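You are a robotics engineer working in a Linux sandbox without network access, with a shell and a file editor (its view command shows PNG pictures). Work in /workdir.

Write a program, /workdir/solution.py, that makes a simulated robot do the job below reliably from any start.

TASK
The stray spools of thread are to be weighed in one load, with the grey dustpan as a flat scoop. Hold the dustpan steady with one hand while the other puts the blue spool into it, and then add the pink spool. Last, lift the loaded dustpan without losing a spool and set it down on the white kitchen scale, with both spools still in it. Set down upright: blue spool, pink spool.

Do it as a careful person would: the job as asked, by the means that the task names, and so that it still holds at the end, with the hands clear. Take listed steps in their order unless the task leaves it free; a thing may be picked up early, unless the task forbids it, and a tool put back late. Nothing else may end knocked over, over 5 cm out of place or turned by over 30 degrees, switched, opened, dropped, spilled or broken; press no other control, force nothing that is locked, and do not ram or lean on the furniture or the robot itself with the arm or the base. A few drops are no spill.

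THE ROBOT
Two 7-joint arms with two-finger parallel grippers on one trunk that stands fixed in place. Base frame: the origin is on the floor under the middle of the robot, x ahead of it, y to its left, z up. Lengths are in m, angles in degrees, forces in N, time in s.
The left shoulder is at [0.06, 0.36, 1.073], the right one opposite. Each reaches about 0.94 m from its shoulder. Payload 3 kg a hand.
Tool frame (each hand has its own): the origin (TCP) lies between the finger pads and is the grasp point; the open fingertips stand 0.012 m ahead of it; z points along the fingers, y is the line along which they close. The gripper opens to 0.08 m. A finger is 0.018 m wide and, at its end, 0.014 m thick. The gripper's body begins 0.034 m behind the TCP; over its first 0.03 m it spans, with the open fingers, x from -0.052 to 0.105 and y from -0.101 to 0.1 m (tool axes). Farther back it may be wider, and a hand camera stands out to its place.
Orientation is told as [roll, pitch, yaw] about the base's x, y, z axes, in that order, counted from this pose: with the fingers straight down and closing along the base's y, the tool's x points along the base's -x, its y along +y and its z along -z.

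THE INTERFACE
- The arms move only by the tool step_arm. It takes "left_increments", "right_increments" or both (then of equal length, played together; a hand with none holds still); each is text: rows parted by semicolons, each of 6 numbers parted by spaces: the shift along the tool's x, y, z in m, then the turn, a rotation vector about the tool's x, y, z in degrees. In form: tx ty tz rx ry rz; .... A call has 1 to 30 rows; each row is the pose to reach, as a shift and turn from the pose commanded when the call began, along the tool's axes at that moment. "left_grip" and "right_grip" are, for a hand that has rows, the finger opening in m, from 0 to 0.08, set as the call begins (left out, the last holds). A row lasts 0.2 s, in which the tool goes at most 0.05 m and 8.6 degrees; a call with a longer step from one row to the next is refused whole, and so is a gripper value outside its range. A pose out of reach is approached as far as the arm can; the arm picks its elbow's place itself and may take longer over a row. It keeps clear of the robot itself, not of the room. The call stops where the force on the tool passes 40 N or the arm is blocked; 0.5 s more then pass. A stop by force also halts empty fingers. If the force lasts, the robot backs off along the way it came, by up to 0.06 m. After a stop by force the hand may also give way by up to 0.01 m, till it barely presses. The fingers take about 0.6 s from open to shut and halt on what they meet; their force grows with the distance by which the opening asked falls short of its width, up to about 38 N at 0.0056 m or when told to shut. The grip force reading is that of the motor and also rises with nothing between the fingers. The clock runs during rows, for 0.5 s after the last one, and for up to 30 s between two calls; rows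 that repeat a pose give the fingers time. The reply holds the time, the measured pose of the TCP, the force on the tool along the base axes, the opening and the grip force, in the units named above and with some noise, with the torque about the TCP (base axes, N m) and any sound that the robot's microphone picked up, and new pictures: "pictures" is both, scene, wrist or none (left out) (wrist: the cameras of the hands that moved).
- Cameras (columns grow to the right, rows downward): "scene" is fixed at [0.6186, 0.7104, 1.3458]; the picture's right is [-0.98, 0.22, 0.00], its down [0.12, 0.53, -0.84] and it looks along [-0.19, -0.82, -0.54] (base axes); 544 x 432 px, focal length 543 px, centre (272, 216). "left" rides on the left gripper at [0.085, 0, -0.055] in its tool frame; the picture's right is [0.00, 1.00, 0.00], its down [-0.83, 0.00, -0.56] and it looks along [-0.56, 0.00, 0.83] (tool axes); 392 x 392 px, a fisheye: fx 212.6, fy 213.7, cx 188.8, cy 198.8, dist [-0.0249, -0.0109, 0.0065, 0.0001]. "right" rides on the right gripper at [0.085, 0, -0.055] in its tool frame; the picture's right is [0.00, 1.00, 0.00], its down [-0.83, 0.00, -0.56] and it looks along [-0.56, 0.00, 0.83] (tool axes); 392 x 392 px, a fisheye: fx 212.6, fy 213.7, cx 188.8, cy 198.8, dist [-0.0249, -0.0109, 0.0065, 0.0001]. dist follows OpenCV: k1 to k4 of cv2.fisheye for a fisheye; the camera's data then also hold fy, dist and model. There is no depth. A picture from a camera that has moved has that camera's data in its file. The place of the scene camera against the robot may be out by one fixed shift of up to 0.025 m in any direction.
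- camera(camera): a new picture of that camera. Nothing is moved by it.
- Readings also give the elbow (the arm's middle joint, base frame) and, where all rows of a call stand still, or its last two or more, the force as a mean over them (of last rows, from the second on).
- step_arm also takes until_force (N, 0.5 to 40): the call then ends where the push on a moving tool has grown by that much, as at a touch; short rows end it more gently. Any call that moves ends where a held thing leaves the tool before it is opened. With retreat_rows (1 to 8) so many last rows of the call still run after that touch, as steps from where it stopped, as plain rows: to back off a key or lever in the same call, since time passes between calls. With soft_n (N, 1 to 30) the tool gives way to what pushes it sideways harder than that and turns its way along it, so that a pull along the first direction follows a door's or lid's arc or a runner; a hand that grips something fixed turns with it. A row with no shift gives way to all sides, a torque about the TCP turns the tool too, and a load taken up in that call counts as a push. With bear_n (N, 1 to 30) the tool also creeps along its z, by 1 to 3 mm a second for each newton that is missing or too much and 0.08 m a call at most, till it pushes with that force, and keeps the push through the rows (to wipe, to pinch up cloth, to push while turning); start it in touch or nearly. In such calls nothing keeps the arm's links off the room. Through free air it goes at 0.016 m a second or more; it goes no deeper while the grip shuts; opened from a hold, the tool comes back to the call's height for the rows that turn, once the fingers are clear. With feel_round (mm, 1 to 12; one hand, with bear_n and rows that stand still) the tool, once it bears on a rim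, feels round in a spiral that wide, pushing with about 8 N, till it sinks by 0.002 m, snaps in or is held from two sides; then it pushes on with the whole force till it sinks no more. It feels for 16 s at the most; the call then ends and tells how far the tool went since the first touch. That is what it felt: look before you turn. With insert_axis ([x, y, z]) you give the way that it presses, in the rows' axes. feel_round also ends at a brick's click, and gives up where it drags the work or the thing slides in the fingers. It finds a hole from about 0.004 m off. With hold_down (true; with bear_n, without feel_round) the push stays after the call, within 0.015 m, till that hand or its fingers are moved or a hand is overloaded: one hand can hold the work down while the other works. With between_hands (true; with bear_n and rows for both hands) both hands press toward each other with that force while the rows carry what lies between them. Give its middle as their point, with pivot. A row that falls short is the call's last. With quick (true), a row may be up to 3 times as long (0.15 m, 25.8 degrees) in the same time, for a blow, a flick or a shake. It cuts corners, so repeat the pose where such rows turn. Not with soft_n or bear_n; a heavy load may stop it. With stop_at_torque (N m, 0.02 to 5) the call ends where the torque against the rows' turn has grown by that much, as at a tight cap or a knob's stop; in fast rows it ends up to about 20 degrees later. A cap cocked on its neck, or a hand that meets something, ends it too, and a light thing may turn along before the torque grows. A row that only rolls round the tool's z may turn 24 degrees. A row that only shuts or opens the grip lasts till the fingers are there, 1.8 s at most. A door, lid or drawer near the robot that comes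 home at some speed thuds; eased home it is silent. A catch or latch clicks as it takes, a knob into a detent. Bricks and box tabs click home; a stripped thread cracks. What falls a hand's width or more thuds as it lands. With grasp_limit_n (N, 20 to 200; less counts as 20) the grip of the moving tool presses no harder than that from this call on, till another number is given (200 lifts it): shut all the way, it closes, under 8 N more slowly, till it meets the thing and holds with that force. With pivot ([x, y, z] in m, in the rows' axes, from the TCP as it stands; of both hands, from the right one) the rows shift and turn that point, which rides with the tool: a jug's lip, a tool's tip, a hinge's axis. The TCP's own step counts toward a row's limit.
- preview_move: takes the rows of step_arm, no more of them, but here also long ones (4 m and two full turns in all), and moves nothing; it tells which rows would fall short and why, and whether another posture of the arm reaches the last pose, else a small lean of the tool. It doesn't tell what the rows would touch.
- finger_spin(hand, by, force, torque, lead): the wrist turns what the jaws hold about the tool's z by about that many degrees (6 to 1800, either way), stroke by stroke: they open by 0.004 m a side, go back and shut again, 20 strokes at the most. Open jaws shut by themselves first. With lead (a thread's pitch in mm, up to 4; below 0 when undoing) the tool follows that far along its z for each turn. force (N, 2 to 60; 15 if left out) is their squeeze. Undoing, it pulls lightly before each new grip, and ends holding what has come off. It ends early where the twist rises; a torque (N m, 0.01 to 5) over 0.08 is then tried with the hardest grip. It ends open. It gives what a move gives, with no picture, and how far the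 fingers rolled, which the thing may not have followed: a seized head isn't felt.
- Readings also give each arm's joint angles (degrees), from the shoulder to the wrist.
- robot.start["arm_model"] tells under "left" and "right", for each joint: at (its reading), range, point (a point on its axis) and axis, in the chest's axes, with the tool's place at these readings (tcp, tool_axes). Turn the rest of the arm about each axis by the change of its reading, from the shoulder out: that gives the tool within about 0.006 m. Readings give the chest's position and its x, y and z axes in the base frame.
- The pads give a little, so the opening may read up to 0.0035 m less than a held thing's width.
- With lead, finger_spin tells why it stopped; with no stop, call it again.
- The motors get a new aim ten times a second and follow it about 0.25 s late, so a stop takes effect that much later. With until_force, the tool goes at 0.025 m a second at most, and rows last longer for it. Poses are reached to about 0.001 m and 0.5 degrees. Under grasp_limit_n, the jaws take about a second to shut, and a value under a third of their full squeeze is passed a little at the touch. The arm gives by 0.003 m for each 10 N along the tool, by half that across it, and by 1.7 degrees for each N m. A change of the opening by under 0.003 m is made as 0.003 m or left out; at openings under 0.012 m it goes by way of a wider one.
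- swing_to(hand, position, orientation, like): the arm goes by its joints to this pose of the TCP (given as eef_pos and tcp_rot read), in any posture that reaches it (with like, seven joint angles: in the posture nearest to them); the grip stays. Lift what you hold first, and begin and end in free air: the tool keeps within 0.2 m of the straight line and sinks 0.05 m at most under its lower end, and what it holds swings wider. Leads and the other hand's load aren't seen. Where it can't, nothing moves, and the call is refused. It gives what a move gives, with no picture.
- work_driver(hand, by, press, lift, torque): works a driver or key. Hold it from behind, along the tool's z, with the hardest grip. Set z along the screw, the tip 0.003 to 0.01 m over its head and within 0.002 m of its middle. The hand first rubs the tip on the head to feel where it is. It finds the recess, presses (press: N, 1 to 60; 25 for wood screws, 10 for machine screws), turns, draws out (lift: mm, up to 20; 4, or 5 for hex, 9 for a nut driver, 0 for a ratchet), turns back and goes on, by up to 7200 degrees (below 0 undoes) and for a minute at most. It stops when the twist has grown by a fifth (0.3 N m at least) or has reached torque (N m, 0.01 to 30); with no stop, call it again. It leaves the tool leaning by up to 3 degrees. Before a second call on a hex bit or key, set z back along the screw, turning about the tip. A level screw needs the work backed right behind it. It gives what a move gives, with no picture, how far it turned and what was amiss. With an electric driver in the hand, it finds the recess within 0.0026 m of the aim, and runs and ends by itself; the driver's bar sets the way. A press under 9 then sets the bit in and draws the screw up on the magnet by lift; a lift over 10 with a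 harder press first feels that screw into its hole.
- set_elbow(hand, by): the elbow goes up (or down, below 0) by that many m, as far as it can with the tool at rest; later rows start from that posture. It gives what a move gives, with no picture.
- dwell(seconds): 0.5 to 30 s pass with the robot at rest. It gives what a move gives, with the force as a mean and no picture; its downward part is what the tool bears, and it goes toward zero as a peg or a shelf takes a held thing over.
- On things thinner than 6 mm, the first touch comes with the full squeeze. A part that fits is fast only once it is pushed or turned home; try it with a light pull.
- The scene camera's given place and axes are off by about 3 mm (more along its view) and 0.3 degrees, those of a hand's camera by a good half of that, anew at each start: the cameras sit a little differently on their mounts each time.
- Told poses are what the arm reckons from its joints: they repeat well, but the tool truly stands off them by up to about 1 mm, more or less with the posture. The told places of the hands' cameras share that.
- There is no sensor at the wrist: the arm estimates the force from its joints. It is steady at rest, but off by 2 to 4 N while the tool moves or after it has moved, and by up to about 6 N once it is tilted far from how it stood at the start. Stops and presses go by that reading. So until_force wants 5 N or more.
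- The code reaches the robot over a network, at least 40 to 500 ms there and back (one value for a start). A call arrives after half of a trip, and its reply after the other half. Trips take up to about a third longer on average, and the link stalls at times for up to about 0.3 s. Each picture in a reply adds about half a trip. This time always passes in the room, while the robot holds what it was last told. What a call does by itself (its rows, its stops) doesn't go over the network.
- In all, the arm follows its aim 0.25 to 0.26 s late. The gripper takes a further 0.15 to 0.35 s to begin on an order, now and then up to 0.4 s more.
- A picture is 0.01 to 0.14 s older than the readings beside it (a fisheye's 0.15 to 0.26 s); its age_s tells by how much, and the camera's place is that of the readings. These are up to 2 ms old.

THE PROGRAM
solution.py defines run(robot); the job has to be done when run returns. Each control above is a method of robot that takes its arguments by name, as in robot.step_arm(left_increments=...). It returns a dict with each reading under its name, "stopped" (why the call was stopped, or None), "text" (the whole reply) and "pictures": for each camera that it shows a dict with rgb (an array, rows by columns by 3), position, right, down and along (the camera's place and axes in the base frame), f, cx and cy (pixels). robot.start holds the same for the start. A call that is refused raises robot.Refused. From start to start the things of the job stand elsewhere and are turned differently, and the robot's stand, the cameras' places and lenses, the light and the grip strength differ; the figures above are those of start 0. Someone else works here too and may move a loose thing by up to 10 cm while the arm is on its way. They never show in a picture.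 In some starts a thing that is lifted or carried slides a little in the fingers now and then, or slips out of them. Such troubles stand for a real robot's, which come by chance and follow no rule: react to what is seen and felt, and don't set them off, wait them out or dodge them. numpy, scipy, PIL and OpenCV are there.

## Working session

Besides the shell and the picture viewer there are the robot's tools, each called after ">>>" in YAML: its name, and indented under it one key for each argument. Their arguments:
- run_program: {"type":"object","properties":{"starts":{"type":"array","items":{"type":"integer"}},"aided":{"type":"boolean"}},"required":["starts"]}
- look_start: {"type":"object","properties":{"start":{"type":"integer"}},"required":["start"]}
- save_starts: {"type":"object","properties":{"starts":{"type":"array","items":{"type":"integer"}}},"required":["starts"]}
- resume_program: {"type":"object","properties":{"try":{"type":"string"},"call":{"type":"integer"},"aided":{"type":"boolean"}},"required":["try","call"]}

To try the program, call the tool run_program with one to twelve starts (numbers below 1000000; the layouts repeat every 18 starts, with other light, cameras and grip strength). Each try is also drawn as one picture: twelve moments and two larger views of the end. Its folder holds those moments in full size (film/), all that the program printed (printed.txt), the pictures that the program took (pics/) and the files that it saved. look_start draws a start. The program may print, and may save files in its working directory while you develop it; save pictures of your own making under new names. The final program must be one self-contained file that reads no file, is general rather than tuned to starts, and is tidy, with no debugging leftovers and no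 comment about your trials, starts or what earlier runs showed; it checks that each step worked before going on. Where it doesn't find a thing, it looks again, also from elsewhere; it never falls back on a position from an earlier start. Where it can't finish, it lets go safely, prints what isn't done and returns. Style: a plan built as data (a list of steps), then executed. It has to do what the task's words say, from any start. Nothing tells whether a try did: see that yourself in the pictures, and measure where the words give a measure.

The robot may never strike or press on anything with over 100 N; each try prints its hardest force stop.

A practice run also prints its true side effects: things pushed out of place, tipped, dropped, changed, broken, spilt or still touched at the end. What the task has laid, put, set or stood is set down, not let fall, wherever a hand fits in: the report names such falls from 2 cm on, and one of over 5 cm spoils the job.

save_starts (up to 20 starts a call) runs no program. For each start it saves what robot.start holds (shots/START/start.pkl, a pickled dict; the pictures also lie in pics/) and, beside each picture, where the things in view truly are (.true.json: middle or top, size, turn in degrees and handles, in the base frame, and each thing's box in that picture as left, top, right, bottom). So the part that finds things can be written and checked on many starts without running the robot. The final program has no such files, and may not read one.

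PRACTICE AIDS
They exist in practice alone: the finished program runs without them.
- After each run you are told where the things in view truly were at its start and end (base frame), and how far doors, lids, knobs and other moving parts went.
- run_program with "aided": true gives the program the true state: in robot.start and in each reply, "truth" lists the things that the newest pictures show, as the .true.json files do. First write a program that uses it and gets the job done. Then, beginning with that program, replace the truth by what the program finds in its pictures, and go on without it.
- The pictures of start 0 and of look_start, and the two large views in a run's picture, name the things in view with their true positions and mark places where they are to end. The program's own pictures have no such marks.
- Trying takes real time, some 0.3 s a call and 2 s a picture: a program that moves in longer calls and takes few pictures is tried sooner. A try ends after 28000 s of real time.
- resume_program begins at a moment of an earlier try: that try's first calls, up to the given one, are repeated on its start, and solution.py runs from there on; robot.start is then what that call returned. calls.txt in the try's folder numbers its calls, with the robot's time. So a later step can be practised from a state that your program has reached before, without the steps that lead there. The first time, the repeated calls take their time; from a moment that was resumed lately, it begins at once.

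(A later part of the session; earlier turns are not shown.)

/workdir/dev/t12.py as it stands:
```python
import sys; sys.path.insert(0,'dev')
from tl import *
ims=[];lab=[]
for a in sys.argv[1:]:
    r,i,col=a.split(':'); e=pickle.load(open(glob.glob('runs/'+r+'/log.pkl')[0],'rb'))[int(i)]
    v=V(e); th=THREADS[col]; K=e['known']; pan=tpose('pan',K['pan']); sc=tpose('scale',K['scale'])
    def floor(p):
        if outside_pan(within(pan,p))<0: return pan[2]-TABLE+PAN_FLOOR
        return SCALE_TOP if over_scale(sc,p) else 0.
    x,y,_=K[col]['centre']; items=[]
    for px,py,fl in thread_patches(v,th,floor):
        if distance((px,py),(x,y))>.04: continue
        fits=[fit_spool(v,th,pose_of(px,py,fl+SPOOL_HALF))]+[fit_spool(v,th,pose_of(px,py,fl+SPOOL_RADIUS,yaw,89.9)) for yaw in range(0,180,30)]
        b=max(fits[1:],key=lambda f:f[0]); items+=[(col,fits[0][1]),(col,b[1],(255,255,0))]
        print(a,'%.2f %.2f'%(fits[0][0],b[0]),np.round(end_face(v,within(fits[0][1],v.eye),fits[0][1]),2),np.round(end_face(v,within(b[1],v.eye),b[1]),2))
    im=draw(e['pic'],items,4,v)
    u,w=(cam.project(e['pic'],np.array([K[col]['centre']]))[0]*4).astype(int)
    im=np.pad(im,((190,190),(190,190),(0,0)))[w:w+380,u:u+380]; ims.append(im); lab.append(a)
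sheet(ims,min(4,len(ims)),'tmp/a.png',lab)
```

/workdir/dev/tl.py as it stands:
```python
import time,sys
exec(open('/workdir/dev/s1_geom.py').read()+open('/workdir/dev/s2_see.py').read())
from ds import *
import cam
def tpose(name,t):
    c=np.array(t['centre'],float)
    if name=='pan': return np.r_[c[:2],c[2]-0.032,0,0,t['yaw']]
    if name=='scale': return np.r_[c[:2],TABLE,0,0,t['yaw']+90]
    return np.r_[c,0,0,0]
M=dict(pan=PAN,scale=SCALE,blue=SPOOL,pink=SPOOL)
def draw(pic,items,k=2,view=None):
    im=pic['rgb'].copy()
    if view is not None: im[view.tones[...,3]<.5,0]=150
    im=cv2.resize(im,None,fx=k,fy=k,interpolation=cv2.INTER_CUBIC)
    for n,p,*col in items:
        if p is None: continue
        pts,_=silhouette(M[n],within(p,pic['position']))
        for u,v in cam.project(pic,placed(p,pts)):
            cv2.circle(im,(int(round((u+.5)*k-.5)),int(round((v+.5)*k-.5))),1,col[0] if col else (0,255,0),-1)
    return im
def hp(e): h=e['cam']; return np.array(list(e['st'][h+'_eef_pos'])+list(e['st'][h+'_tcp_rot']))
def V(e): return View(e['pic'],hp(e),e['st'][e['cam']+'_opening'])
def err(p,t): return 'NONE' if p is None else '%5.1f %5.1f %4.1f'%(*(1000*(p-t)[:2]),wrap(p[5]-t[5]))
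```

>>> run_program:
  starts: [18,20,21,23,25,27,29,31]
  aided: true

```text
start 18: the program ran to its end; ended at 222 s after 137 calls; force stops 0; side effects: none; picture: runs/019_start18/film.png
truly, at the start (base frame, m): dustpan middle [0.461, 0.139, 0.772], turned -100.0 degrees; thread spool middle [0.522, -0.195, 0.761], turned -81.0 degrees; dustpan top [0.454, 0.102, 0.745], turned -100.0 degrees; thread spool middle [0.508, -0.309, 0.761], turned -24.0 degrees; kitchen scale pan top [0.763, -0.22, 0.758], turned -90.0 degrees; flat poly bag middle [0.822, 0.081, 0.742], its own corners [[0.636, 0.204, 0.744], [0.645, -0.055, 0.747], [1.018, -0.043, 0.74], [1.009, 0.217, 0.741]], 100% lying open; kitchen scale tare button middle [0.663, -0.285, 0.759], slid to -0.0 (shut 0.0, open 0.002); lint roller middle [0.721, 0.473, 0.763], turned -69.0 degrees; kitchen scale middle [0.745, -0.22, 0.749], turned -90.0 degrees
truly, at the end (base frame, m): dustpan middle [0.739, -0.162, 0.79], turned -40.0 degrees; thread spool middle [0.818, -0.172, 0.783], turned 9.0 degrees; dustpan top [0.768, -0.186, 0.763], turned -40.0 degrees; thread spool middle [0.766, -0.234, 0.783], turned 42.0 degrees; kitchen scale pan top [0.763, -0.22, 0.758], turned -90.0 degrees; kitchen scale tare button middle [0.663, -0.285, 0.759], slid to -0.0 (shut 0.0, open 0.002); kitchen scale middle [0.745, -0.22, 0.749], turned -90.0 degrees; lot card middle [0.935, -0.18, 0.741], turned -93.0 degrees; lint roller middle [0.721, 0.473, 0.763], turned -69.0 degrees; flat poly bag middle [0.822, 0.081, 0.742], its own corners [[0.636, 0.204, 0.744], [0.645, -0.055, 0.747], [1.018, -0.043, 0.74], [1.009, 0.217, 0.74]], 100% lying open; ink pad middle [1.025, -0.335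, 0.748], turned -90.0 degrees
truly, parts that move: kitchen scale tare button slides from 0 (shut) to 2 (open) mm: -0 at the start, -0 to -0 on the way, -0 at the end; sticky roll turns from 0 (shut) to 360 (open) degrees: -0 at the start, -0 to -0 on the way, -0 at the end
Trouble: practice drop pink 0.5.
Done: the dustpan is on the scale with both spools upright in it.

start 20: the program ran to its end; ended at 280 s after 163 calls; force stops 0; side effects: thread blue tipped; picture: runs/019_start20/film.png
truly, at the start (base frame, m): dustpan middle [0.48, 0.258, 0.772], turned -90.0 degrees; thread spool middle [0.468, -0.03, 0.761], turned 57.0 degrees; dustpan top [0.48, 0.22, 0.745], turned -90.0 degrees; thread spool middle [0.49, -0.223, 0.761], turned -109.0 degrees; kitchen scale pan top [0.763, -0.22, 0.758], turned -90.0 degrees; kitchen scale tare button middle [0.663, -0.285, 0.759], slid to -0.0 (shut 0.0, open 0.002); kitchen scale middle [0.745, -0.22, 0.749], turned -90.0 degrees; flat poly bag middle [0.822, 0.08, 0.742], its own corners [[0.636, 0.204, 0.744], [0.645, -0.055, 0.747], [1.018, -0.043, 0.74], [1.009, 0.217, 0.741]], 100% lying open; lint roller middle [0.722, 0.473, 0.763], turned -69.0 degrees
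truly, at the end (base frame, m): dustpan middle [0.742, -0.155, 0.79], turned -45.0 degrees; thread spool middle [0.818, -0.171, 0.783], turned 144.0 degrees; dustpan top [0.769, -0.182, 0.763], turned -45.0 degrees; thread spool middle [0.762, -0.228, 0.783], turned -23.0 degrees; kitchen scale pan top [0.763, -0.22, 0.758], turned -90.0 degrees; kitchen scale tare button middle [0.663, -0.285, 0.759], slid to -0.0 (shut 0.0, open 0.002); kitchen scale middle [0.745, -0.22, 0.749], turned -90.0 degrees; lot card middle [0.935, -0.18, 0.741], turned -93.0 degrees; lint roller middle [0.722, 0.473, 0.763], turned -69.0 degrees; flat poly bag middle [0.822, 0.08, 0.742], its own corners [[0.636, 0.204, 0.744], [0.645, -0.055, 0.747], [1.018, -0.043, 0.74], [1.009, 0.217, 0.74]], 100% lying open; ink pad middle [1.025, -0.335, 0.748], turned -90.0 degrees
truly, parts that move: kitchen scale tare button slides from 0 (shut) to 2 (open) mm: -0 at the start, -0 to -0 on the way, -0 at the end; sticky roll turns from 0 (shut) to 360 (open) degrees: -0 at the start, -0 to -0 on the way, -0 at the end
Trouble: practice drop blue 0.5.
Trouble: the blue spool isn't seen where it was set down.
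Done: the dustpan is on the scale with both spools upright in it.

start 21: the program crashed; ended at 235 s after 129 calls; force stops 0; side effects: dustpan is still touched; picture: runs/019_start21/film.png
truly, at the start (base frame, m): dustpan middle [0.48, 0.258, 0.772], turned -90.0 degrees; thread spool middle [0.471, -0.249, 0.761], turned 109.0 degrees; dustpan top [0.48, 0.22, 0.745], turned -90.0 degrees; thread spool middle [0.383, -0.092, 0.761], turned -165.0 degrees; kitchen scale pan top [0.763, -0.22, 0.758], turned -90.0 degrees; kitchen scale tare button middle [0.663, -0.285, 0.759], slid to -0.0 (shut 0.0, open 0.002); kitchen scale middle [0.745, -0.22, 0.749], turned -90.0 degrees; lint roller middle [0.722, 0.473, 0.763], turned -69.0 degrees; flat poly bag middle [0.822, 0.08, 0.742], its own corners [[0.636, 0.204, 0.744], [0.645, -0.055, 0.747], [1.018, -0.043, 0.74], [1.009, 0.217, 0.741]], 100% lying open; sticky roll middle [0.802, 0.503, 0.763], turned to -0.0 degrees (shut 0.0, open 360.0); lot card middle [0.935, -0.18, 0.741], turned -93.0 degrees; ink pad middle [1.025, -0.335, 0.748], turned -90.0 degrees
truly, at the end (base frame, m): dustpan middle [0.525, 0.197, 0.814], turned -79.0 degrees; thread spool middle [0.578, 0.14, 0.807], turned 125.0 degrees; dustpan top [0.532, 0.159, 0.787], turned -79.0 degrees; thread spool middle [0.5, 0.121, 0.807], turned 134.0 degrees; kitchen scale pan top [0.763, -0.22, 0.758], turned -90.0 degrees; lint roller middle [0.722, 0.473, 0.763], turned -69.0 degrees; flat poly bag middle [0.822, 0.08, 0.742], its own corners [[0.636, 0.204, 0.744], [0.645, -0.055, 0.747], [1.018, -0.043, 0.74], [1.009, 0.217, 0.741]], 100% lying open; dark green shirt middle [0.509, 0.095, 0.422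], its own corners [[0.614, 0.143, 0.421], [0.624, 0.091, 0.421], [0.588, 0.185, 0.422], [0.616, 0.042, 0.423]], 30% lying open
truly, parts that move: kitchen scale tare button slides from 0 (shut) to 2 (open) mm: -0 at the start, -0 to -0 on the way, -0 at the end; sticky roll turns from 0 (shut) to 360 (open) degrees: -0 at the start, -0 to -0 on the way, -0 at the end
Trouble: practice drop blue 0.5.
Traceback (most recent call last):
  File "solution.py", line 1207, in run
    try: _run(_Robot(robot))
         ~~~~^^^^^^^^^^^^^^^
  File "solution.py", line 1124, in run
    step.act(job, *step.args)
    ~~~~~~~~^^^^^^^^^^^^^^^^^
  File "solution.py", line 994, in weigh
    self.move_pan(HOLDER, self.scale_goal)
    ~~~~~~~~~~~~~^^^^^^^^^^^^^^^^^^^^^^^^^
  File "solution.py", line 937, in move_pan
    arrived = self.fly_pan(hand, goal_for())
  File "solution.py", line 919, in fly_pan
    if free and self.sag(hand) < MOST_SAG:
                ~~~~~~~~^^^^^^
  File "solution.py", line 1200, in w
    v=f(self,*a); _OUT.append('   %s %s %s'%(name.upper(),np.round(np.hstack(v) if isinstance(v,tuple) else v,3 if isinstance(v,tuple) else 4).tolist(),(_TR['pan']['centre'],_TR['pan']['tilt']) if name=='sag' and 'pan' in _TR else '')); return v
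  File "solution.py", line 891, in sag
    fits = [fit(views, outline_score(PAN), guess, (0.001, 0.001, 0.005, 1.5, 2.5, 0.5), pivot=HANDLE_ROOT)
            ~~~^^^^^^^^^^^^^^^^^^^^^^^^^^^^^^^^^^^^^^^^^^^^^^^^^^^^^^^^^^^^^^^^^^^^^^^^^^^^^^^^^^^^^^^^^^^
  File "solution.py", line 323, in fit
    scores = sum(score(view, pose, poses, max(reach[:3]) / 2.5) for view in views)
  File "solution.py", line 323, in <genexpr>
    scores = sum(score(view, pose, poses, max(reach[:3]) / 2.5) for view in views)
                 ~~~~~^^^^^^^^^^^^^^^^^^^^^^^^^^^^^^^^^^^^^^^^^
  File "solution.py", line 304, in score
    _, step, seen = edge_probes(view, parts, pose, poses, gap)
                    ~~~~~~~~~~~^^^^^^^^^^^^^^^^^^^^^^^^^^^^^^^
  File "solution.py", line 296, in edge_probes
    inner = view.read(placed(poses, points - out * np.maximum(min(gap, 0.008), finest)))
  File "solution.py", line 269, in read
    pixels = (pixels * self.focal + self.centre).astype(np.float32).reshape(-1, points.shape[-2], 2)
ValueError: cannot reshape array of size 0 into shape (0,2)

start 23: the program ran to its end; ended at 583 s after 203 calls; force stops 0; side effects: thread blue tipped; thread blue was dropped, not set down; picture: runs/019_start23/film.png
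truly, at the start (base frame, m): dustpan middle [0.4, 0.344, 0.772], turned -92.0 degrees; thread spool middle [0.392, 0.115, 0.761], turned 155.0 degrees; dustpan top [0.399, 0.306, 0.745], turned -92.0 degrees; thread spool middle [0.556, -0.044, 0.761], turned 9.0 degrees; kitchen scale pan top [0.713, -0.27, 0.758], turned -90.0 degrees; lint roller middle [0.672, 0.423, 0.763], turned -69.0 degrees; kitchen scale tare button middle [0.613, -0.335, 0.759], slid to -0.0 (shut 0.0, open 0.002); kitchen scale middle [0.695, -0.27, 0.749], turned -90.0 degrees; flat poly bag middle [0.772, 0.03, 0.742], its own corners [[0.586, 0.154, 0.744], [0.595, -0.105, 0.747], [0.968, -0.093, 0.74], [0.959, 0.167, 0.741]], 100% lying open; sticky roll middle [0.752, 0.453, 0.763], turned to -0.0 degrees (shut 0.0, open 360.0)
truly, at the end (base frame, m): dustpan middle [0.398, 0.343, 0.772], turned -93.0 degrees; dustpan top [0.397, 0.305, 0.745], turned -93.0 degrees; thread spool middle [0.556, -0.044, 0.761], turned 9.0 degrees; kitchen scale pan top [0.713, -0.27, 0.758], turned -90.0 degrees; lint roller middle [0.672, 0.423, 0.763], turned -69.0 degrees; kitchen scale middle [0.695, -0.27, 0.749], turned -90.0 degrees; sticky roll middle [0.752, 0.453, 0.763], turned to -0.0 degrees (shut 0.0, open 360.0)
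truly, parts that move: kitchen scale tare button slides from 0 (shut) to 2 (open) mm: -0 at the start, -0 to -0 on the way, -0 at the end; sticky roll turns from 0 (shut) to 360 (open) degrees: -0 at the start, -0 to -0 on the way, -0 at the end
Trouble: practice drop blue 0.0.
Trouble: not found: blue spool.
Trouble: not found: blue spool.
Trouble: not found: blue spool.
Trouble: not found: blue spool.
Trouble: not found: blue spool.
Trouble: not found: blue spool.
Trouble: not found: blue spool.
Not done: stand the blue spool in the dustpan; stand the pink spool in the dustpan; set the loaded dustpan on the scale.

start 25: the program crashed; ended at 219 s after 114 calls; force stops 0; side effects: dustpan is still touched; thread blue was dropped, not set down; thread spool was let fall 5 cm into its place; picture: runs/019_start25/film.png
truly, at the start (base frame, m): dustpan middle [0.48, 0.258, 0.772], turned -90.0 degrees; thread spool middle [0.458, -0.016, 0.761], turned 2.0 degrees; dustpan top [0.48, 0.22, 0.745], turned -90.0 degrees; thread spool middle [0.553, -0.291, 0.761], turned 24.0 degrees; kitchen scale pan top [0.763, -0.22, 0.758], turned -90.0 degrees; kitchen scale tare button middle [0.663, -0.285, 0.759], slid to -0.0 (shut 0.0, open 0.002); kitchen scale middle [0.745, -0.22, 0.749], turned -90.0 degrees; flat poly bag middle [0.822, 0.08, 0.742], its own corners [[0.636, 0.204, 0.744], [0.645, -0.055, 0.747], [1.018, -0.043, 0.74], [1.009, 0.217, 0.741]], 100% lying open; lot card middle [0.935, -0.18, 0.741], turned -93.0 degrees; lint roller middle [0.722, 0.473, 0.763], turned -69.0 degrees
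truly, at the end (base frame, m): dustpan middle [0.49, 0.242, 0.815], turned -89.0 degrees; thread spool middle [0.532, 0.178, 0.809], turned -42.0 degrees; dustpan top [0.491, 0.204, 0.788], turned -89.0 degrees; thread spool middle [0.452, 0.175, 0.809], turned 76.0 degrees; kitchen scale pan top [0.763, -0.22, 0.758], turned -90.0 degrees; lint roller middle [0.722, 0.473, 0.763], turned -69.0 degrees; kitchen scale tare button middle [0.663, -0.285, 0.759], slid to -0.0 (shut 0.0, open 0.002); flat poly bag middle [0.822, 0.08, 0.742], its own corners [[0.636, 0.204, 0.744], [0.645, -0.055, 0.747], [1.018, -0.043, 0.74], [1.009, 0.217, 0.741]], 100% lying open
truly, parts that move: kitchen scale tare button slides from 0 (shut) to 2 (open) mm: -0 at the start, -0 to -0 on the way, -0 at the end; sticky roll turns from 0 (shut) to 360 (open) degrees: -0 at the start, -0 to -0 on the way, -0 at the end
Trouble: practice drop blue 1.0.
Traceback (most recent call last):
  File "solution.py", line 1207, in run
    try: _run(_Robot(robot))
         ~~~~^^^^^^^^^^^^^^^
  File "solution.py", line 1124, in run
    step.act(job, *step.args)
    ~~~~~~~~^^^^^^^^^^^^^^^^^
  File "solution.py", line 994, in weigh
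    self.move_pan(HOLDER, self.scale_goal)
    ~~~~~~~~~~~~~^^^^^^^^^^^^^^^^^^^^^^^^^
  File "solution.py", line 937, in move_pan
    arrived = self.fly_pan(hand, goal_for())
  File "solution.py", line 919, in fly_pan
    if free and self.sag(hand) < MOST_SAG:
                ~~~~~~~~^^^^^^
  File "solution.py", line 1200, in w
    v=f(self,*a); _OUT.append('   %s %s %s'%(name.upper(),np.round(np.hstack(v) if isinstance(v,tuple) else v,3 if isinstance(v,tuple) else 4).tolist(),(_TR['pan']['centre'],_TR['pan']['tilt']) if name=='sag' and 'pan' in _TR else '')); return v
  File "solution.py", line 891, in sag
    fits = [fit(views, outline_score(PAN), guess, (0.001, 0.001, 0.005, 1.5, 2.5, 0.5), pivot=HANDLE_ROOT)
            ~~~^^^^^^^^^^^^^^^^^^^^^^^^^^^^^^^^^^^^^^^^^^^^^^^^^^^^^^^^^^^^^^^^^^^^^^^^^^^^^^^^^^^^^^^^^^^
  File "solution.py", line 323, in fit
    scores = sum(score(view, pose, poses, max(reach[:3]) / 2.5) for view in views)
  File "solution.py", line 323, in <genexpr>
    scores = sum(score(view, pose, poses, max(reach[:3]) / 2.5) for view in views)
                 ~~~~~^^^^^^^^^^^^^^^^^^^^^^^^^^^^^^^^^^^^^^^^^
  File "solution.py", line 304, in score
    _, step, seen = edge_probes(view, parts, pose, poses, gap)
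                    ~~~~~~~~~~~^^^^^^^^^^^^^^^^^^^^^^^^^^^^^^^
  File "solution.py", line 296, in edge_probes
    inner = view.read(placed(poses, points - out * np.maximum(min(gap, 0.008), finest)))
  File "solution.py", line 269, in read
    pixels = (pixels * self.focal + self.centre).astype(np.float32).reshape(-1, points.shape[-2], 2)
ValueError: cannot reshape array of size 0 into shape (0,2)

start 27: the program crashed; ended at 223 s after 121 calls; force stops 0; side effects: dustpan is still touched; thread blue was dropped, not set down; thread spool was let fall 5 cm into its place; picture: runs/019_start27/film.png
truly, at the start (base frame, m): dustpan middle [0.38, 0.308, 0.772], turned -90.0 degrees; thread spool middle [0.409, -0.077, 0.761], turned 60.0 degrees; dustpan top [0.38, 0.27, 0.745], turned -90.0 degrees; thread spool middle [0.365, -0.215, 0.761], turned 156.0 degrees; kitchen scale pan top [0.663, -0.17, 0.758], turned -90.0 degrees; kitchen scale tare button middle [0.563, -0.235, 0.759], slid to -0.0 (shut 0.0, open 0.002); kitchen scale middle [0.645, -0.17, 0.749], turned -90.0 degrees; flat poly bag middle [0.723, 0.13, 0.742], its own corners [[0.536, 0.254, 0.744], [0.545, -0.005, 0.747], [0.918, 0.007, 0.74], [0.909, 0.267, 0.741]], 100% lying open; lint roller middle [0.622, 0.523, 0.763], turned -69.0 degrees; lot card middle [0.835, -0.13, 0.741], turned -93.0 degrees
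truly, at the end (base frame, m): dustpan middle [0.343, 0.23, 0.813], turned -91.0 degrees; thread spool middle [0.383, 0.163, 0.806], turned -47.0 degrees; dustpan top [0.342, 0.193, 0.786], turned -91.0 degrees; thread spool middle [0.302, 0.163, 0.806], turned -165.0 degrees; kitchen scale pan top [0.663, -0.17, 0.758], turned -90.0 degrees; kitchen scale tare button middle [0.563, -0.235, 0.759], slid to -0.0 (shut 0.0, open 0.002); lint roller middle [0.622, 0.523, 0.763], turned -69.0 degrees; flat poly bag middle [0.723, 0.13, 0.742], its own corners [[0.536, 0.254, 0.744], [0.545, -0.005, 0.747], [0.918, 0.007, 0.74], [0.909, 0.267, 0.741]], 100% lying open; kitchen scale middle [0.645, -0.17, 0.749], turned -90.0 degrees
truly, parts that move: kitchen scale tare button slides from 0 (shut) to 2 (open) mm: -0 at the start, -0 to -0 on the way, -0 at the end; sticky roll turns from 0 (shut) to 360 (open) degrees: -0 at the start, -0 to -0 on the way, -0 at the end
Trouble: practice drop blue 1.0.
Traceback (most recent call last):
  File "solution.py", line 1207, in run
    try: _run(_Robot(robot))
         ~~~~^^^^^^^^^^^^^^^
  File "solution.py", line 1124, in run
    step.act(job, *step.args)
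    ~~~~~~~~^^^^^^^^^^^^^^^^^
  File "solution.py", line 994, in weigh
    self.move_pan(HOLDER, self.scale_goal)
    ~~~~~~~~~~~~~^^^^^^^^^^^^^^^^^^^^^^^^^
  File "solution.py", line 937, in move_pan
    arrived = self.fly_pan(hand, goal_for())
  File "solution.py", line 919, in fly_pan
    if free and self.sag(hand) < MOST_SAG:
                ~~~~~~~~^^^^^^
  File "solution.py", line 1200, in w
    v=f(self,*a); _OUT.append('   %s %s %s'%(name.upper(),np.round(np.hstack(v) if isinstance(v,tuple) else v,3 if isinstance(v,tuple) else 4).tolist(),(_TR['pan']['centre'],_TR['pan']['tilt']) if name=='sag' and 'pan' in _TR else '')); return v
  File "solution.py", line 891, in sag
    fits = [fit(views, outline_score(PAN), guess, (0.001, 0.001, 0.005, 1.5, 2.5, 0.5), pivot=HANDLE_ROOT)
            ~~~^^^^^^^^^^^^^^^^^^^^^^^^^^^^^^^^^^^^^^^^^^^^^^^^^^^^^^^^^^^^^^^^^^^^^^^^^^^^^^^^^^^^^^^^^^^
  File "solution.py", line 323, in fit
    scores = sum(score(view, pose, poses, max(reach[:3]) / 2.5) for view in views)
  File "solution.py", line 323, in <genexpr>
    scores = sum(score(view, pose, poses, max(reach[:3]) / 2.5) for view in views)
                 ~~~~~^^^^^^^^^^^^^^^^^^^^^^^^^^^^^^^^^^^^^^^^^
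  File "solution.py", line 304, in score
    _, step, seen = edge_probes(view, parts, pose, poses, gap)
                    ~~~~~~~~~~~^^^^^^^^^^^^^^^^^^^^^^^^^^^^^^^
  File "solution.py", line 296, in edge_probes
    inner = view.read(placed(poses, points - out * np.maximum(min(gap, 0.008), finest)))
  File "solution.py", line 269, in read
    pixels = (pixels * self.focal + self.centre).astype(np.float32).reshape(-1, points.shape[-2], 2)
ValueError: cannot reshape array of size 0 into shape (0,2)

start 29: the program crashed; ended at 268 s after 167 calls; force stops 0; side effects: thread blue tipped; dustpan is still touched; picture: runs/019_start29/film.png
truly, at the start (base frame, m): dustpan middle [0.385, 0.229, 0.772], turned -89.0 degrees; thread spool middle [0.496, -0.118, 0.761], turned -112.0 degrees; dustpan top [0.386, 0.191, 0.745], turned -89.0 degrees; thread spool middle [0.547, -0.011, 0.761], turned 90.0 degrees; kitchen scale pan top [0.713, -0.22, 0.758], turned -90.0 degrees; kitchen scale tare button middle [0.613, -0.285, 0.759], slid to -0.0 (shut 0.0, open 0.002); lint roller middle [0.671, 0.473, 0.763], turned -69.0 degrees; kitchen scale middle [0.695, -0.22, 0.749], turned -90.0 degrees; sticky roll middle [0.751, 0.503, 0.763], turned to -0.0 degrees (shut 0.0, open 360.0); flat poly bag middle [0.772, 0.081, 0.742], its own corners [[0.586, 0.204, 0.744], [0.595, -0.055, 0.747], [0.968, -0.043, 0.74], [0.959, 0.217, 0.741]], 100% lying open
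truly, at the end (base frame, m): dustpan middle [0.382, 0.222, 0.815], turned -91.0 degrees; thread spool middle [0.424, 0.154, 0.81], turned -10.0 degrees; dustpan top [0.381, 0.183, 0.789], turned -91.0 degrees; thread spool middle [0.343, 0.153, 0.81], turned 117.0 degrees; kitchen scale pan top [0.713, -0.22, 0.758], turned -90.0 degrees; lint roller middle [0.671, 0.473, 0.763], turned -69.0 degrees; kitchen scale tare button middle [0.613, -0.285, 0.759], slid to -0.0 (shut 0.0, open 0.002); sticky roll middle [0.751, 0.503, 0.763], turned to -0.0 degrees (shut 0.0, open 360.0); flat poly bag middle [0.772, 0.081, 0.742], its own corners [[0.586, 0.204, 0.744], [0.595, -0.055, 0.747], [0.968, -0.043, 0.74], [0.959, 0.217, 0.74]], 100% lying open; kitchen scale middle [0.695, -0.22, 0.749], turned -90.0 degrees
truly, parts that move: kitchen scale tare button slides from 0 (shut) to 2 (open) mm: -0 at the start, -0 to -0 on the way, -0 at the end; sticky roll turns from 0 (shut) to 360 (open) degrees: -0 at the start, -0 to -0 on the way, -0 at the end
Trouble: the right hand lost sight of what it was going for.
Trouble: practice drop blue 0.5.
Trouble: the blue spool isn't seen where it was set down.
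Traceback (most recent call last):
  File "solution.py", line 1207, in run
    try: _run(_Robot(robot))
         ~~~~^^^^^^^^^^^^^^^
  File "solution.py", line 1124, in run
    step.act(job, *step.args)
    ~~~~~~~~^^^^^^^^^^^^^^^^^
  File "solution.py", line 994, in weigh
    self.move_pan(HOLDER, self.scale_goal)
    ~~~~~~~~~~~~~^^^^^^^^^^^^^^^^^^^^^^^^^
  File "solution.py", line 937, in move_pan
    arrived = self.fly_pan(hand, goal_for())
  File "solution.py", line 919, in fly_pan
    if free and self.sag(hand) < MOST_SAG:
                ~~~~~~~~^^^^^^
  File "solution.py", line 1200, in w
    v=f(self,*a); _OUT.append('   %s %s %s'%(name.upper(),np.round(np.hstack(v) if isinstance(v,tuple) else v,3 if isinstance(v,tuple) else 4).tolist(),(_TR['pan']['centre'],_TR['pan']['tilt']) if name=='sag' and 'pan' in _TR else '')); return v
  File "solution.py", line 891, in sag
    fits = [fit(views, outline_score(PAN), guess, (0.001, 0.001, 0.005, 1.5, 2.5, 0.5), pivot=HANDLE_ROOT)
            ~~~^^^^^^^^^^^^^^^^^^^^^^^^^^^^^^^^^^^^^^^^^^^^^^^^^^^^^^^^^^^^^^^^^^^^^^^^^^^^^^^^^^^^^^^^^^^
  File "solution.py", line 323, in fit
    scores = sum(score(view, pose, poses, max(reach[:3]) / 2.5) for view in views)
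  File "solution.py", line 323, in <genexpr>
    scores = sum(score(view, pose, poses, max(reach[:3]) / 2.5) for view in views)
                 ~~~~~^^^^^^^^^^^^^^^^^^^^^^^^^^^^^^^^^^^^^^^^^
  File "solution.py", line 304, in score
    _, step, seen = edge_probes(view, parts, pose, poses, gap)
                    ~~~~~~~~~~~^^^^^^^^^^^^^^^^^^^^^^^^^^^^^^^
  File "solution.py", line 296, in edge_probes
    inner = view.read(placed(poses, points - out * np.maximum(min(gap, 0.008), finest)))
  File "solution.py", line 269, in read
    pixels = (pixels * self.focal + self.centre).astype(np.float32).reshape(-1, points.shape[-2], 2)
ValueError: cannot reshape array of size 0 into shape (0,2)

start 31: the program crashed; ended at 249 s after 146 calls; force stops 0; side effects: dustpan is still touched; thread spool was let fall 5 cm into its place; picture: runs/019_start31/film.png
truly, at the start (base frame, m): dustpan middle [0.433, 0.094, 0.772], turned -90.0 degrees; thread spool middle [0.371, -0.296, 0.761], turned -77.0 degrees; dustpan top [0.433, 0.056, 0.745], turned -90.0 degrees; thread spool middle [0.429, -0.186, 0.761], turned -168.0 degrees; kitchen scale pan top [0.713, -0.27, 0.758], turned -90.0 degrees; flat poly bag middle [0.772, 0.031, 0.742], its own corners [[0.586, 0.154, 0.744], [0.595, -0.105, 0.747], [0.968, -0.093, 0.74], [0.959, 0.167, 0.741]], 100% lying open; kitchen scale tare button middle [0.613, -0.335, 0.759], slid to -0.0 (shut 0.0, open 0.002); kitchen scale middle [0.695, -0.27, 0.749], turned -90.0 degrees; lint roller middle [0.671, 0.423, 0.763], turned -69.0 degrees
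truly, at the end (base frame, m): dustpan middle [0.5, 0.014, 0.815], turned -78.0 degrees; thread spool middle [0.555, -0.041, 0.809], turned -116.0 degrees; dustpan top [0.507, -0.023, 0.788], turned -78.0 degrees; thread spool middle [0.477, -0.057, 0.809], turned 86.0 degrees; kitchen scale pan top [0.713, -0.27, 0.758], turned -90.0 degrees; flat poly bag middle [0.772, 0.031, 0.742], its own corners [[0.586, 0.154, 0.744], [0.595, -0.105, 0.747], [0.968, -0.093, 0.74], [0.959, 0.167, 0.741]], 100% lying open; kitchen scale tare button middle [0.613, -0.335, 0.759], slid to -0.0 (shut 0.0, open 0.002); lint roller middle [0.671, 0.423, 0.763], turned -69.0 degrees; kitchen scale middle [0.695, -0.27, 0.749], turned -90.0 degrees
truly, parts that move: kitchen scale tare button slides from 0 (shut) to 2 (open) mm: -0 at the start, -0 to -0 on the way, -0 at the end; sticky roll turns from 0 (shut) to 360 (open) degrees: -0 at the start, -0 to -0 on the way, -0 at the end
Trouble: practice drop pink 1.0.
Trouble: the pink spool isn't seen where it was set down.
Traceback (most recent call last):
  File "solution.py", line 1207, in run
    try: _run(_Robot(robot))
         ~~~~^^^^^^^^^^^^^^^
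  File "solution.py", line 1124, in run
    step.act(job, *step.args)
    ~~~~~~~~^^^^^^^^^^^^^^^^^
  File "solution.py", line 994, in weigh
    self.move_pan(HOLDER, self.scale_goal)
    ~~~~~~~~~~~~~^^^^^^^^^^^^^^^^^^^^^^^^^
  File "solution.py", line 937, in move_pan
    arrived = self.fly_pan(hand, goal_for())
  File "solution.py", line 919, in fly_pan
    if free and self.sag(hand) < MOST_SAG:
                ~~~~~~~~^^^^^^
  File "solution.py", line 1200, in w
    v=f(self,*a); _OUT.append('   %s %s %s'%(name.upper(),np.round(np.hstack(v) if isinstance(v,tuple) else v,3 if isinstance(v,tuple) else 4).tolist(),(_TR['pan']['centre'],_TR['pan']['tilt']) if name=='sag' and 'pan' in _TR else '')); return v
  File "solution.py", line 891, in sag
    fits = [fit(views, outline_score(PAN), guess, (0.001, 0.001, 0.005, 1.5, 2.5, 0.5), pivot=HANDLE_ROOT)
            ~~~^^^^^^^^^^^^^^^^^^^^^^^^^^^^^^^^^^^^^^^^^^^^^^^^^^^^^^^^^^^^^^^^^^^^^^^^^^^^^^^^^^^^^^^^^^^
  File "solution.py", line 323, in fit
    scores = sum(score(view, pose, poses, max(reach[:3]) / 2.5) for view in views)
  File "solution.py", line 323, in <genexpr>
    scores = sum(score(view, pose, poses, max(reach[:3]) / 2.5) for view in views)
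                 ~~~~~^^^^^^^^^^^^^^^^^^^^^^^^^^^^^^^^^^^^^^^^^
  File "solution.py", line 304, in score
    _, step, seen = edge_probes(view, parts, pose, poses, gap)
                    ~~~~~~~~~~~^^^^^^^^^^^^^^^^^^^^^^^^^^^^^^^
  File "solution.py", line 296, in edge_probes
    inner = view.read(placed(poses, points - out * np.maximum(min(gap, 0.008), finest)))
  File "solution.py", line 269, in read
    pixels = (pixels * self.focal + self.centre).astype(np.float32).reshape(-1, points.shape[-2], 2)
ValueError: cannot reshape array of size 0 into shape (0,2)
```

```bash
cd /workdir
for s in 20 29 31 23; do echo == $s; grep -n -A200 "practice drop" runs/019_start$s/trace.txt | grep -E "SEE (blue|pink)|PRINT|RIGHTING|stand_up/(put|take_spool/(feel|close))|stand_up/look" | cut -c1-170 | head -24; done
```

```text
== 20
42:PRINT Trouble: practice drop blue 0.5.
56-   SEE blue [0.394, 0.047, 0.754, -20.701, -89.9, 30.0] q 0.64 LYING err 2.2 -3.4 tilt 90
57-   SEE pink [0.489, -0.226, 0.762, 0.0, 0.0, 0.0] q 0.54  err -1.1 -2.6 tilt 0
59-   RIGHTING_MOVE [0.004, 0.394, 0.047, 0.757, 0.0, -25.0, 9.299, 0.042, 0.4, -0.05, 0.762, 0.0, 52.0, 42.357] 
63-   SEE blue [0.393, 0.048, 0.754, 5.477, -89.9, -0.0] q 0.37 LYING err 1.4 -2.0 tilt 90
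64-   RIGHTING_MOVE [0.005, 0.393, 0.048, 0.757, 0.0, -25.0, 5.477, 0.042, 0.4, -0.05, 0.762, 0.0, 52.0, 42.357] 
67-   SEE blue [0.393, 0.048, 0.754, -24.731, -89.9, 30.0] q 0.38 LYING err 0.6 -2.1 tilt 90
70-   SEE blue [0.393, 0.048, 0.754, 5.269, -89.9, 0.0] q 0.38 LYING err 0.5 -2.2 tilt 90
72-49 t=88.5 stand_up/take_spool/feel/move r [0.3929, 0.0486, 0.7569] [0.2, -25.3, 4.8] op 0.0418 F [1.6, 0.7, 1.4] q [87, 39, -37, 134, -45, -3, 100]  
73-50 t=90.3 stand_up/take_spool/close_on/grip r [0.3929, 0.0486, 0.7569] [0.2, -25.3, 4.8] op 0.0155 F [1.6, 0.8, 1.4] q [87, 39, -37, 134, -45, -3, 100]  
74-51 t=92.2 stand_up/put_spool/reach/move r [0.3927, 0.0484, 0.7865] [0.2, -25.3, 4.8] op 0.0155 F [0.7, 2.3, -1.2] q [88, 33, -38, 136, -42, 1, 95]  
75-52 t=98.0 stand_up/put_spool/reach/move r [0.4002, -0.05, 0.7914] [0.2, 51.9, 42.9] op 0.0155 F [-0.1, 0.2, -0.1] q [24, 45, 20, 101, -12, 89, 9]  
76-53 t=100.3 stand_up/put_spool/feel/move r [0.4005, -0.0495, 0.7636] [-0.4, 52.0, 42.0] op 0.0155 F [0.0, -0.9, 1.8] q [25, 48, 19, 99, -12, 87, 10] STOP stopped in row
77-54 t=101.6 stand_up/put_spool/release/grip r [0.4004, -0.0495, 0.7636] [-0.4, 52.0, 42.0] op 0.0406 F [-0.2, -1.0, 1.1] q [25, 48, 19, 99, -12, 87, 10]  
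78-55 t=104.8 stand_up/put_spool/rise/move r [0.4005, -0.0493, 0.9001] [-0.4, 52.0, 42.0] op 0.0406 F [1.8, -0.7, -0.8] q [23, 33, 22, 102, -8, 99, 8]  
79-56 t=107.3 stand_up/look_from/travel r [0.3558, -0.0906, 0.8996] [0.1, -0.2, 42.3] op 0.0406 F [0.8, 1.0, 0.4] q [42, -6, 0, 156, 0, 30, 0]  
80-57 LOOK#14 right stand_up/look_from/look
81-   SEE blue None q  
82-PRINT Trouble: the blue spool isn't seen where it was set down.
93-   SEE blue [0.403, -0.047, 0.762, 0.0, 0.0, 0.0] q 0.54  err -1.7 -1.9 tilt 180
94-   SEE pink [0.489, -0.225, 0.762, 0.0, 0.0, 0.0] q 0.57  err -1.5 -2.4 tilt 0
114-   SEE blue [0.408, -0.045, 0.762, 0.0, 0.0, 0.0] q 0.26  err 2.7 0.2 tilt 180
118-   SEE blue [0.408, -0.045, 0.762, 0.0, 0.0, 0.0] q 0.30  err 3.0 0.4 tilt 180
121-   SEE blue [0.408, -0.045, 0.762, 0.0, 0.0, 0.0] q 0.31  err 3.0 0.4 tilt 180
== 29
121:PRINT Trouble: practice drop blue 0.5.
135-   SEE blue [0.324, -0.033, 0.754, 41.553, -89.9, 150.0] q 0.64 LYING err -4.3 -3.2 tilt 90
136-   SEE pink [0.544, -0.015, 0.762, 0.0, 0.0, 0.0] q 0.62  err -2.6 -3.8 tilt 0
138-   RIGHTING_MOVE [0.004, 0.324, -0.033, 0.757, 0.0, -25.0, 11.553, 0.042, 0.4, -0.1, 0.762, 0.0, 52.0, 37.405] 
141-   SEE blue [0.331, -0.032, 0.754, 9.966, -89.9, 0.0] q 0.39 LYING err 3.2 -2.4 tilt 90
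142-   RIGHTING_MOVE [0.004, 0.331, -0.032, 0.757, 0.0, -25.0, 9.967, 0.042, 0.4, -0.1, 0.762, 0.0, 52.0, 37.405] 
145-   SEE blue [0.329, -0.032, 0.754, 9.41, -89.9, 0.0] q 0.41 LYING err 1.2 -2.5 tilt 90
148-   SEE blue [0.329, -0.032, 0.754, 9.437, -89.9, 0.0] q 0.41 LYING err 1.2 -2.4 tilt 90
150-98 t=148.0 stand_up/take_spool/feel/move r [0.3299, -0.0323, 0.7572] [0.3, -25.1, 9.7] op 0.0415 F [0.1, -2.7, 1.1] q [109, 43, -54, 153, -38, -21, 96]  
151-99 t=149.2 stand_up/take_spool/close_on/grip r [0.3299, -0.0323, 0.7572] [0.3, -25.1, 9.7] op 0.0158 F [0.0, -2.7, 1.1] q [109, 43, -54, 153, -38, -21, 96]  
152-100 t=151.0 stand_up/put_spool/reach/move r [0.3289, -0.032, 0.7869] [0.3, -25.1, 9.7] op 0.0158 F [0.0, -1.9, -0.2] q [112, 36, -58, 155, -39, -16, 93]  
153-101 t=156.2 stand_up/put_spool/reach/move r [0.4007, -0.1005, 0.7915] [-0.3, 52.1, 37.0] op 0.0158 F [-2.1, 2.3, -0.8] q [16, 42, 23, 109, -12, 86, 10]  
154-102 t=158.6 stand_up/put_spool/feel/move r [0.3999, -0.0995, 0.7637] [-0.4, 52.3, 37.0] op 0.0158 F [-2.0, 2.0, -0.8] q [17, 45, 22, 107, -13, 84, 11] STOP stopped in
155-103 t=159.8 stand_up/put_spool/release/grip r [0.3999, -0.0996, 0.7637] [-0.4, 52.3, 37.0] op 0.0406 F [-1.9, 2.3, -1.0] q [17, 45, 22, 107, -13, 84, 11]  
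156-104 t=162.8 stand_up/put_spool/rise/move r [0.3994, -0.0993, 0.9] [-0.4, 52.3, 37.0] op 0.0406 F [-2.5, 1.8, -1.3] q [14, 29, 25, 110, -8, 96, 8]  
157-105 t=165.2 stand_up/look_from/travel r [0.3522, -0.1365, 0.9002] [0.1, 0.0, 37.4] op 0.0406 F [0.0, -0.3, -0.1] q [36, -12, 2, 162, 1, 30, -1]  
158-106 LOOK#32 right stand_up/look_from/look
159-   SEE blue None q  
160-PRINT Trouble: the blue spool isn't seen where it was set down.
171-   SEE blue [0.401, -0.098, 0.762, 0.0, 0.0, 0.0] q 0.63  err -4.5 -3.9 tilt 180
172-   SEE pink [0.545, -0.015, 0.762, 0.0, 0.0, 0.0] q 0.60  err -2.4 -3.6 tilt 0
192-   SEE blue [0.409, -0.096, 0.762, 0.0, 0.0, 0.0] q 0.27  err 3.8 -1.9 tilt 180
196-   SEE blue [0.408, -0.096, 0.762, 0.0, 0.0, 0.0] q 0.36  err 2.5 -1.9 tilt 180
199-   SEE blue [0.407, -0.095, 0.762, 0.0, 0.0, 0.0] q 0.36  err 2.4 -1.3 tilt 180
== 31
71:PRINT Trouble: practice drop pink 1.0.
85-   SEE blue [0.474, 0.024, 0.766, 0.0, 0.0, 0.0] q 0.49  err -1.2 -3.0 tilt 0
86-   SEE pink [0.379, -0.024, 0.758, -18.64, -89.9, 0.0] q 0.57 LYING err -0.1 -5.5 tilt 90
88-   RIGHTING_MOVE [0.077, 0.379, -0.024, 0.761, 0.0, 0.0, 341.36, 0.042, 0.36, -0.2, 0.756, 0.0, -0.0, 28.072] 
92-   SEE pink [0.383, -0.019, 0.758, -17.241, -89.9, -0.0] q 0.28 LYING err 3.5 -1.1 tilt 90
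93-   RIGHTING_MOVE [0.076, 0.383, -0.019, 0.761, 0.0, 0.0, 342.759, 0.042, 0.4, -0.2, 0.756, 0.0, -0.0, 25.201] 
96-   SEE pink [0.382, -0.018, 0.758, -18.329, -89.9, 0.0] q 0.31 LYING err 2.5 -0.2 tilt 90
99-   SEE pink [0.382, -0.018, 0.758, -17.937, -89.9, -0.0] q 0.31 LYING err 2.6 -0.0 tilt 90
101-67 t=114.7 stand_up/take_spool/feel/move r [0.3816, -0.0184, 0.7618] [0.2, 0.2, -17.9] op 0.0417 F [-0.4, 1.2, 0.9] q [47, 26, 0, 141, 2, 14, 63]  
102-68 t=115.9 stand_up/take_spool/close_on/grip r [0.3816, -0.0184, 0.7618] [0.2, 0.2, -17.9] op 0.0154 F [-0.4, 1.2, 0.9] q [47, 26, 0, 141, 2, 14, 63]  
103-69 t=117.7 stand_up/put_spool/reach/move r [0.3815, -0.0184, 0.792] [0.2, 0.2, -17.9] op 0.0154 F [1.5, -0.6, 0.9] q [47, 20, 0, 142, 1, 17, 64]  
104-70 t=121.2 stand_up/put_spool/reach/move r [0.4001, -0.1994, 0.7856] [0.1, -0.1, 25.1] op 0.0154 F [0.3, 1.0, -0.1] q [18, 13, 5, 159, -8, 8, 6]  
105-71 t=123.5 stand_up/put_spool/feel/move r [0.4004, -0.2001, 0.7578] [0.1, -0.1, 25.0] op 0.0154 F [0.6, 0.0, 3.0] q [21, 20, 2, 157, -10, 3, 8] STOP stopped in row 8 
106-72 t=124.7 stand_up/put_spool/release/grip r [0.4002, -0.2002, 0.7577] [0.1, -0.1, 25.0] op 0.0403 F [0.6, -0.1, 2.8] q [21, 20, 2, 157, -10, 3, 8]  
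107-73 t=127.6 stand_up/put_spool/rise/move r [0.3999, -0.2005, 0.8999] [0.0, -0.1, 25.0] op 0.0403 F [-0.8, 0.2, 1.5] q [16, -10, 10, 160, 4, 30, -3]  
108-74 t=128.7 stand_up/look_from/travel r [0.3523, -0.2219, 0.9002] [0.1, -0.2, 25.0] op 0.0403 F [1.3, 0.1, 1.0] q [25, -20, 0, 170, 0, 30, 0]  
109-75 LOOK#19 right stand_up/look_from/look
110-   SEE pink None q  
111-PRINT Trouble: the pink spool isn't seen where it was set down.
122-   SEE blue [0.474, 0.025, 0.766, 0.0, 0.0, 0.0] q 0.46  err -1.2 -1.9 tilt 0
123-   SEE pink [0.398, -0.196, 0.754, -5.718, -89.9, 30.0] q 0.54 LYING err 2.9 -0.4 tilt 90
125-   RIGHTING_MOVE [0.018, 0.398, -0.196, 0.757, 0.0, -25.0, -155.718, 0.042, 0.36, -0.2, 0.762, 0.0, 52.0, 28.072] 
128-   SEE pink [0.393, -0.195, 0.754, -5.552, -89.9, 30.0] q 0.30 LYING err -2.1 0.6 tilt 90
129-   RIGHTING_MOVE [0.018, 0.393, -0.195, 0.757, 0.0, -25.0, -155.552, 0.042, 0.36, -0.2, 0.762, 0.0, 52.0, 28.072] 
== 23
42:PRINT Trouble: practice drop blue 0.0.
56-   SEE blue None q  
57-   SEE pink [0.555, -0.043, 0.762, 0.0, 0.0, 0.0] q 0.62  err -0.5 1.4 tilt 0
62-   SEE blue None q  
63-   SEE pink [0.557, -0.039, 0.762, 0.0, 0.0, 0.0] q 0.62  err 1.2 5.1 tilt 0
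68-   SEE blue None q  
69-   SEE pink [0.557, -0.039, 0.762, 0.0, 0.0, 0.0] q 0.62  err 1.2 5.1 tilt 0
74-   SEE blue None q  
75-   SEE pink [0.557, -0.039, 0.762, 0.0, 0.0, 0.0] q 0.62  err 1.2 5.1 tilt 0
80-   SEE blue None q  
81-   SEE pink [0.555, -0.04, 0.762, 0.0, 0.0, 0.0] q 0.63  err -0.7 3.6 tilt 0
86-   SEE blue None q  
87-   SEE pink [0.555, -0.04, 0.762, 0.0, 0.0, 0.0] q 0.63  err -0.7 3.6 tilt 0
92-   SEE blue None q  
93-   SEE pink [0.555, -0.04, 0.762, 0.0, 0.0, 0.0] q 0.63  err -0.7 3.6 tilt 0
98-   SEE blue None q  
99-   SEE pink [0.555, -0.04, 0.762, 0.0, 0.0, 0.0] q 0.63  err -0.7 3.6 tilt 0
104-   SEE blue None q  
105-   SEE pink [0.555, -0.04, 0.762, 0.0, 0.0, 0.0] q 0.63  err -0.7 3.6 tilt 0
106-PRINT Trouble: not found: blue spool.
117-   SEE blue None q  
118-   SEE pink [0.557, -0.052, 0.762, 0.0, 0.0, 0.0] q 0.63  err 1.3 -8.4 tilt 0
123-   SEE blue None q  
124-   SEE pink [0.557, -0.039, 0.762, 0.0, 0.0, 0.0] q 0.62  err 1.4 5.3 tilt 0
```

```bash
cd /workdir; grep -n "LOOK" runs/019_start20/trace.txt | sed -n 10,26p | cut -c1-80 | tr '\n' ';'; python dev/t12.py 019_start20:11:blue 019_start20:12:blue 019_start20:14:blue 019_start20:22:blue 019_start29:32:blue 019_start31:16:pink 019_start31:17:pink 019_start31:19:pink
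```

```text
51:37 LOOK#9 left survey/look_from/look;53:39 LOOK#10 right survey/look_from/look;62:43 LOOK#11 right stand_up/take_spool/approach/look_from/look;66:45 LOOK#12 right stand_up/take_spool/approach/look;69:47 LOOK#13 right stand_up/take_spool/approach/look;80:57 LOOK#14 right stand_up/look_from/look;88:63 LOOK#15 left survey/look_from/look;90:65 LOOK#16 right survey/look_from/look;97:68 LOOK#17 left hold_pan/straddle_handle/approach/look_from/look;100:70 LOOK#18 left hold_pan/straddle_handle/approach/look;103:72 LOOK#19 left hold_pan/straddle_handle/approach/look;108:76 LOOK#20 right hold_pan/check_pan/look_from/look;113:79 LOOK#21 right load/take_spool/approach/look_from/look;117:81 LOOK#22 right load/take_spool/approach/look;120:83 LOOK#23 right load/take_spool/approach/look;130:92 LOOK#24 right load/check_pan/look_from/look;136:95 LOOK#25 right load/take_spool/approach/look_from/look;019_start20:11:blue 0.04 0.37 [1.   0.58 0.  ] [1. 1. 0.]
019_start20:12:blue 0.03 0.38 [0.85 0.17 0.  ] [1. 1. 0.]
019_start20:14:blue 0.29 0.04 [1. 1. 0.] [0.  0.6 0. ]
019_start20:22:blue 0.30 0.03 [1. 1. 0.] [1.   0.54 0.24]
019_start29:32:blue 0.30 0.04 [1. 1. 0.] [1.   0.65 0.32]
019_start31:16:pink 0.17 0.28 [1.   0.91 0.  ] [1. 1. 0.]
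019_start31:17:pink 0.15 0.31 [1.   0.87 0.  ] [1. 1. 0.]
019_start31:19:pink 0.04 0.29 [1.   0.29 0.  ] [1.  0.9 0. ]
```

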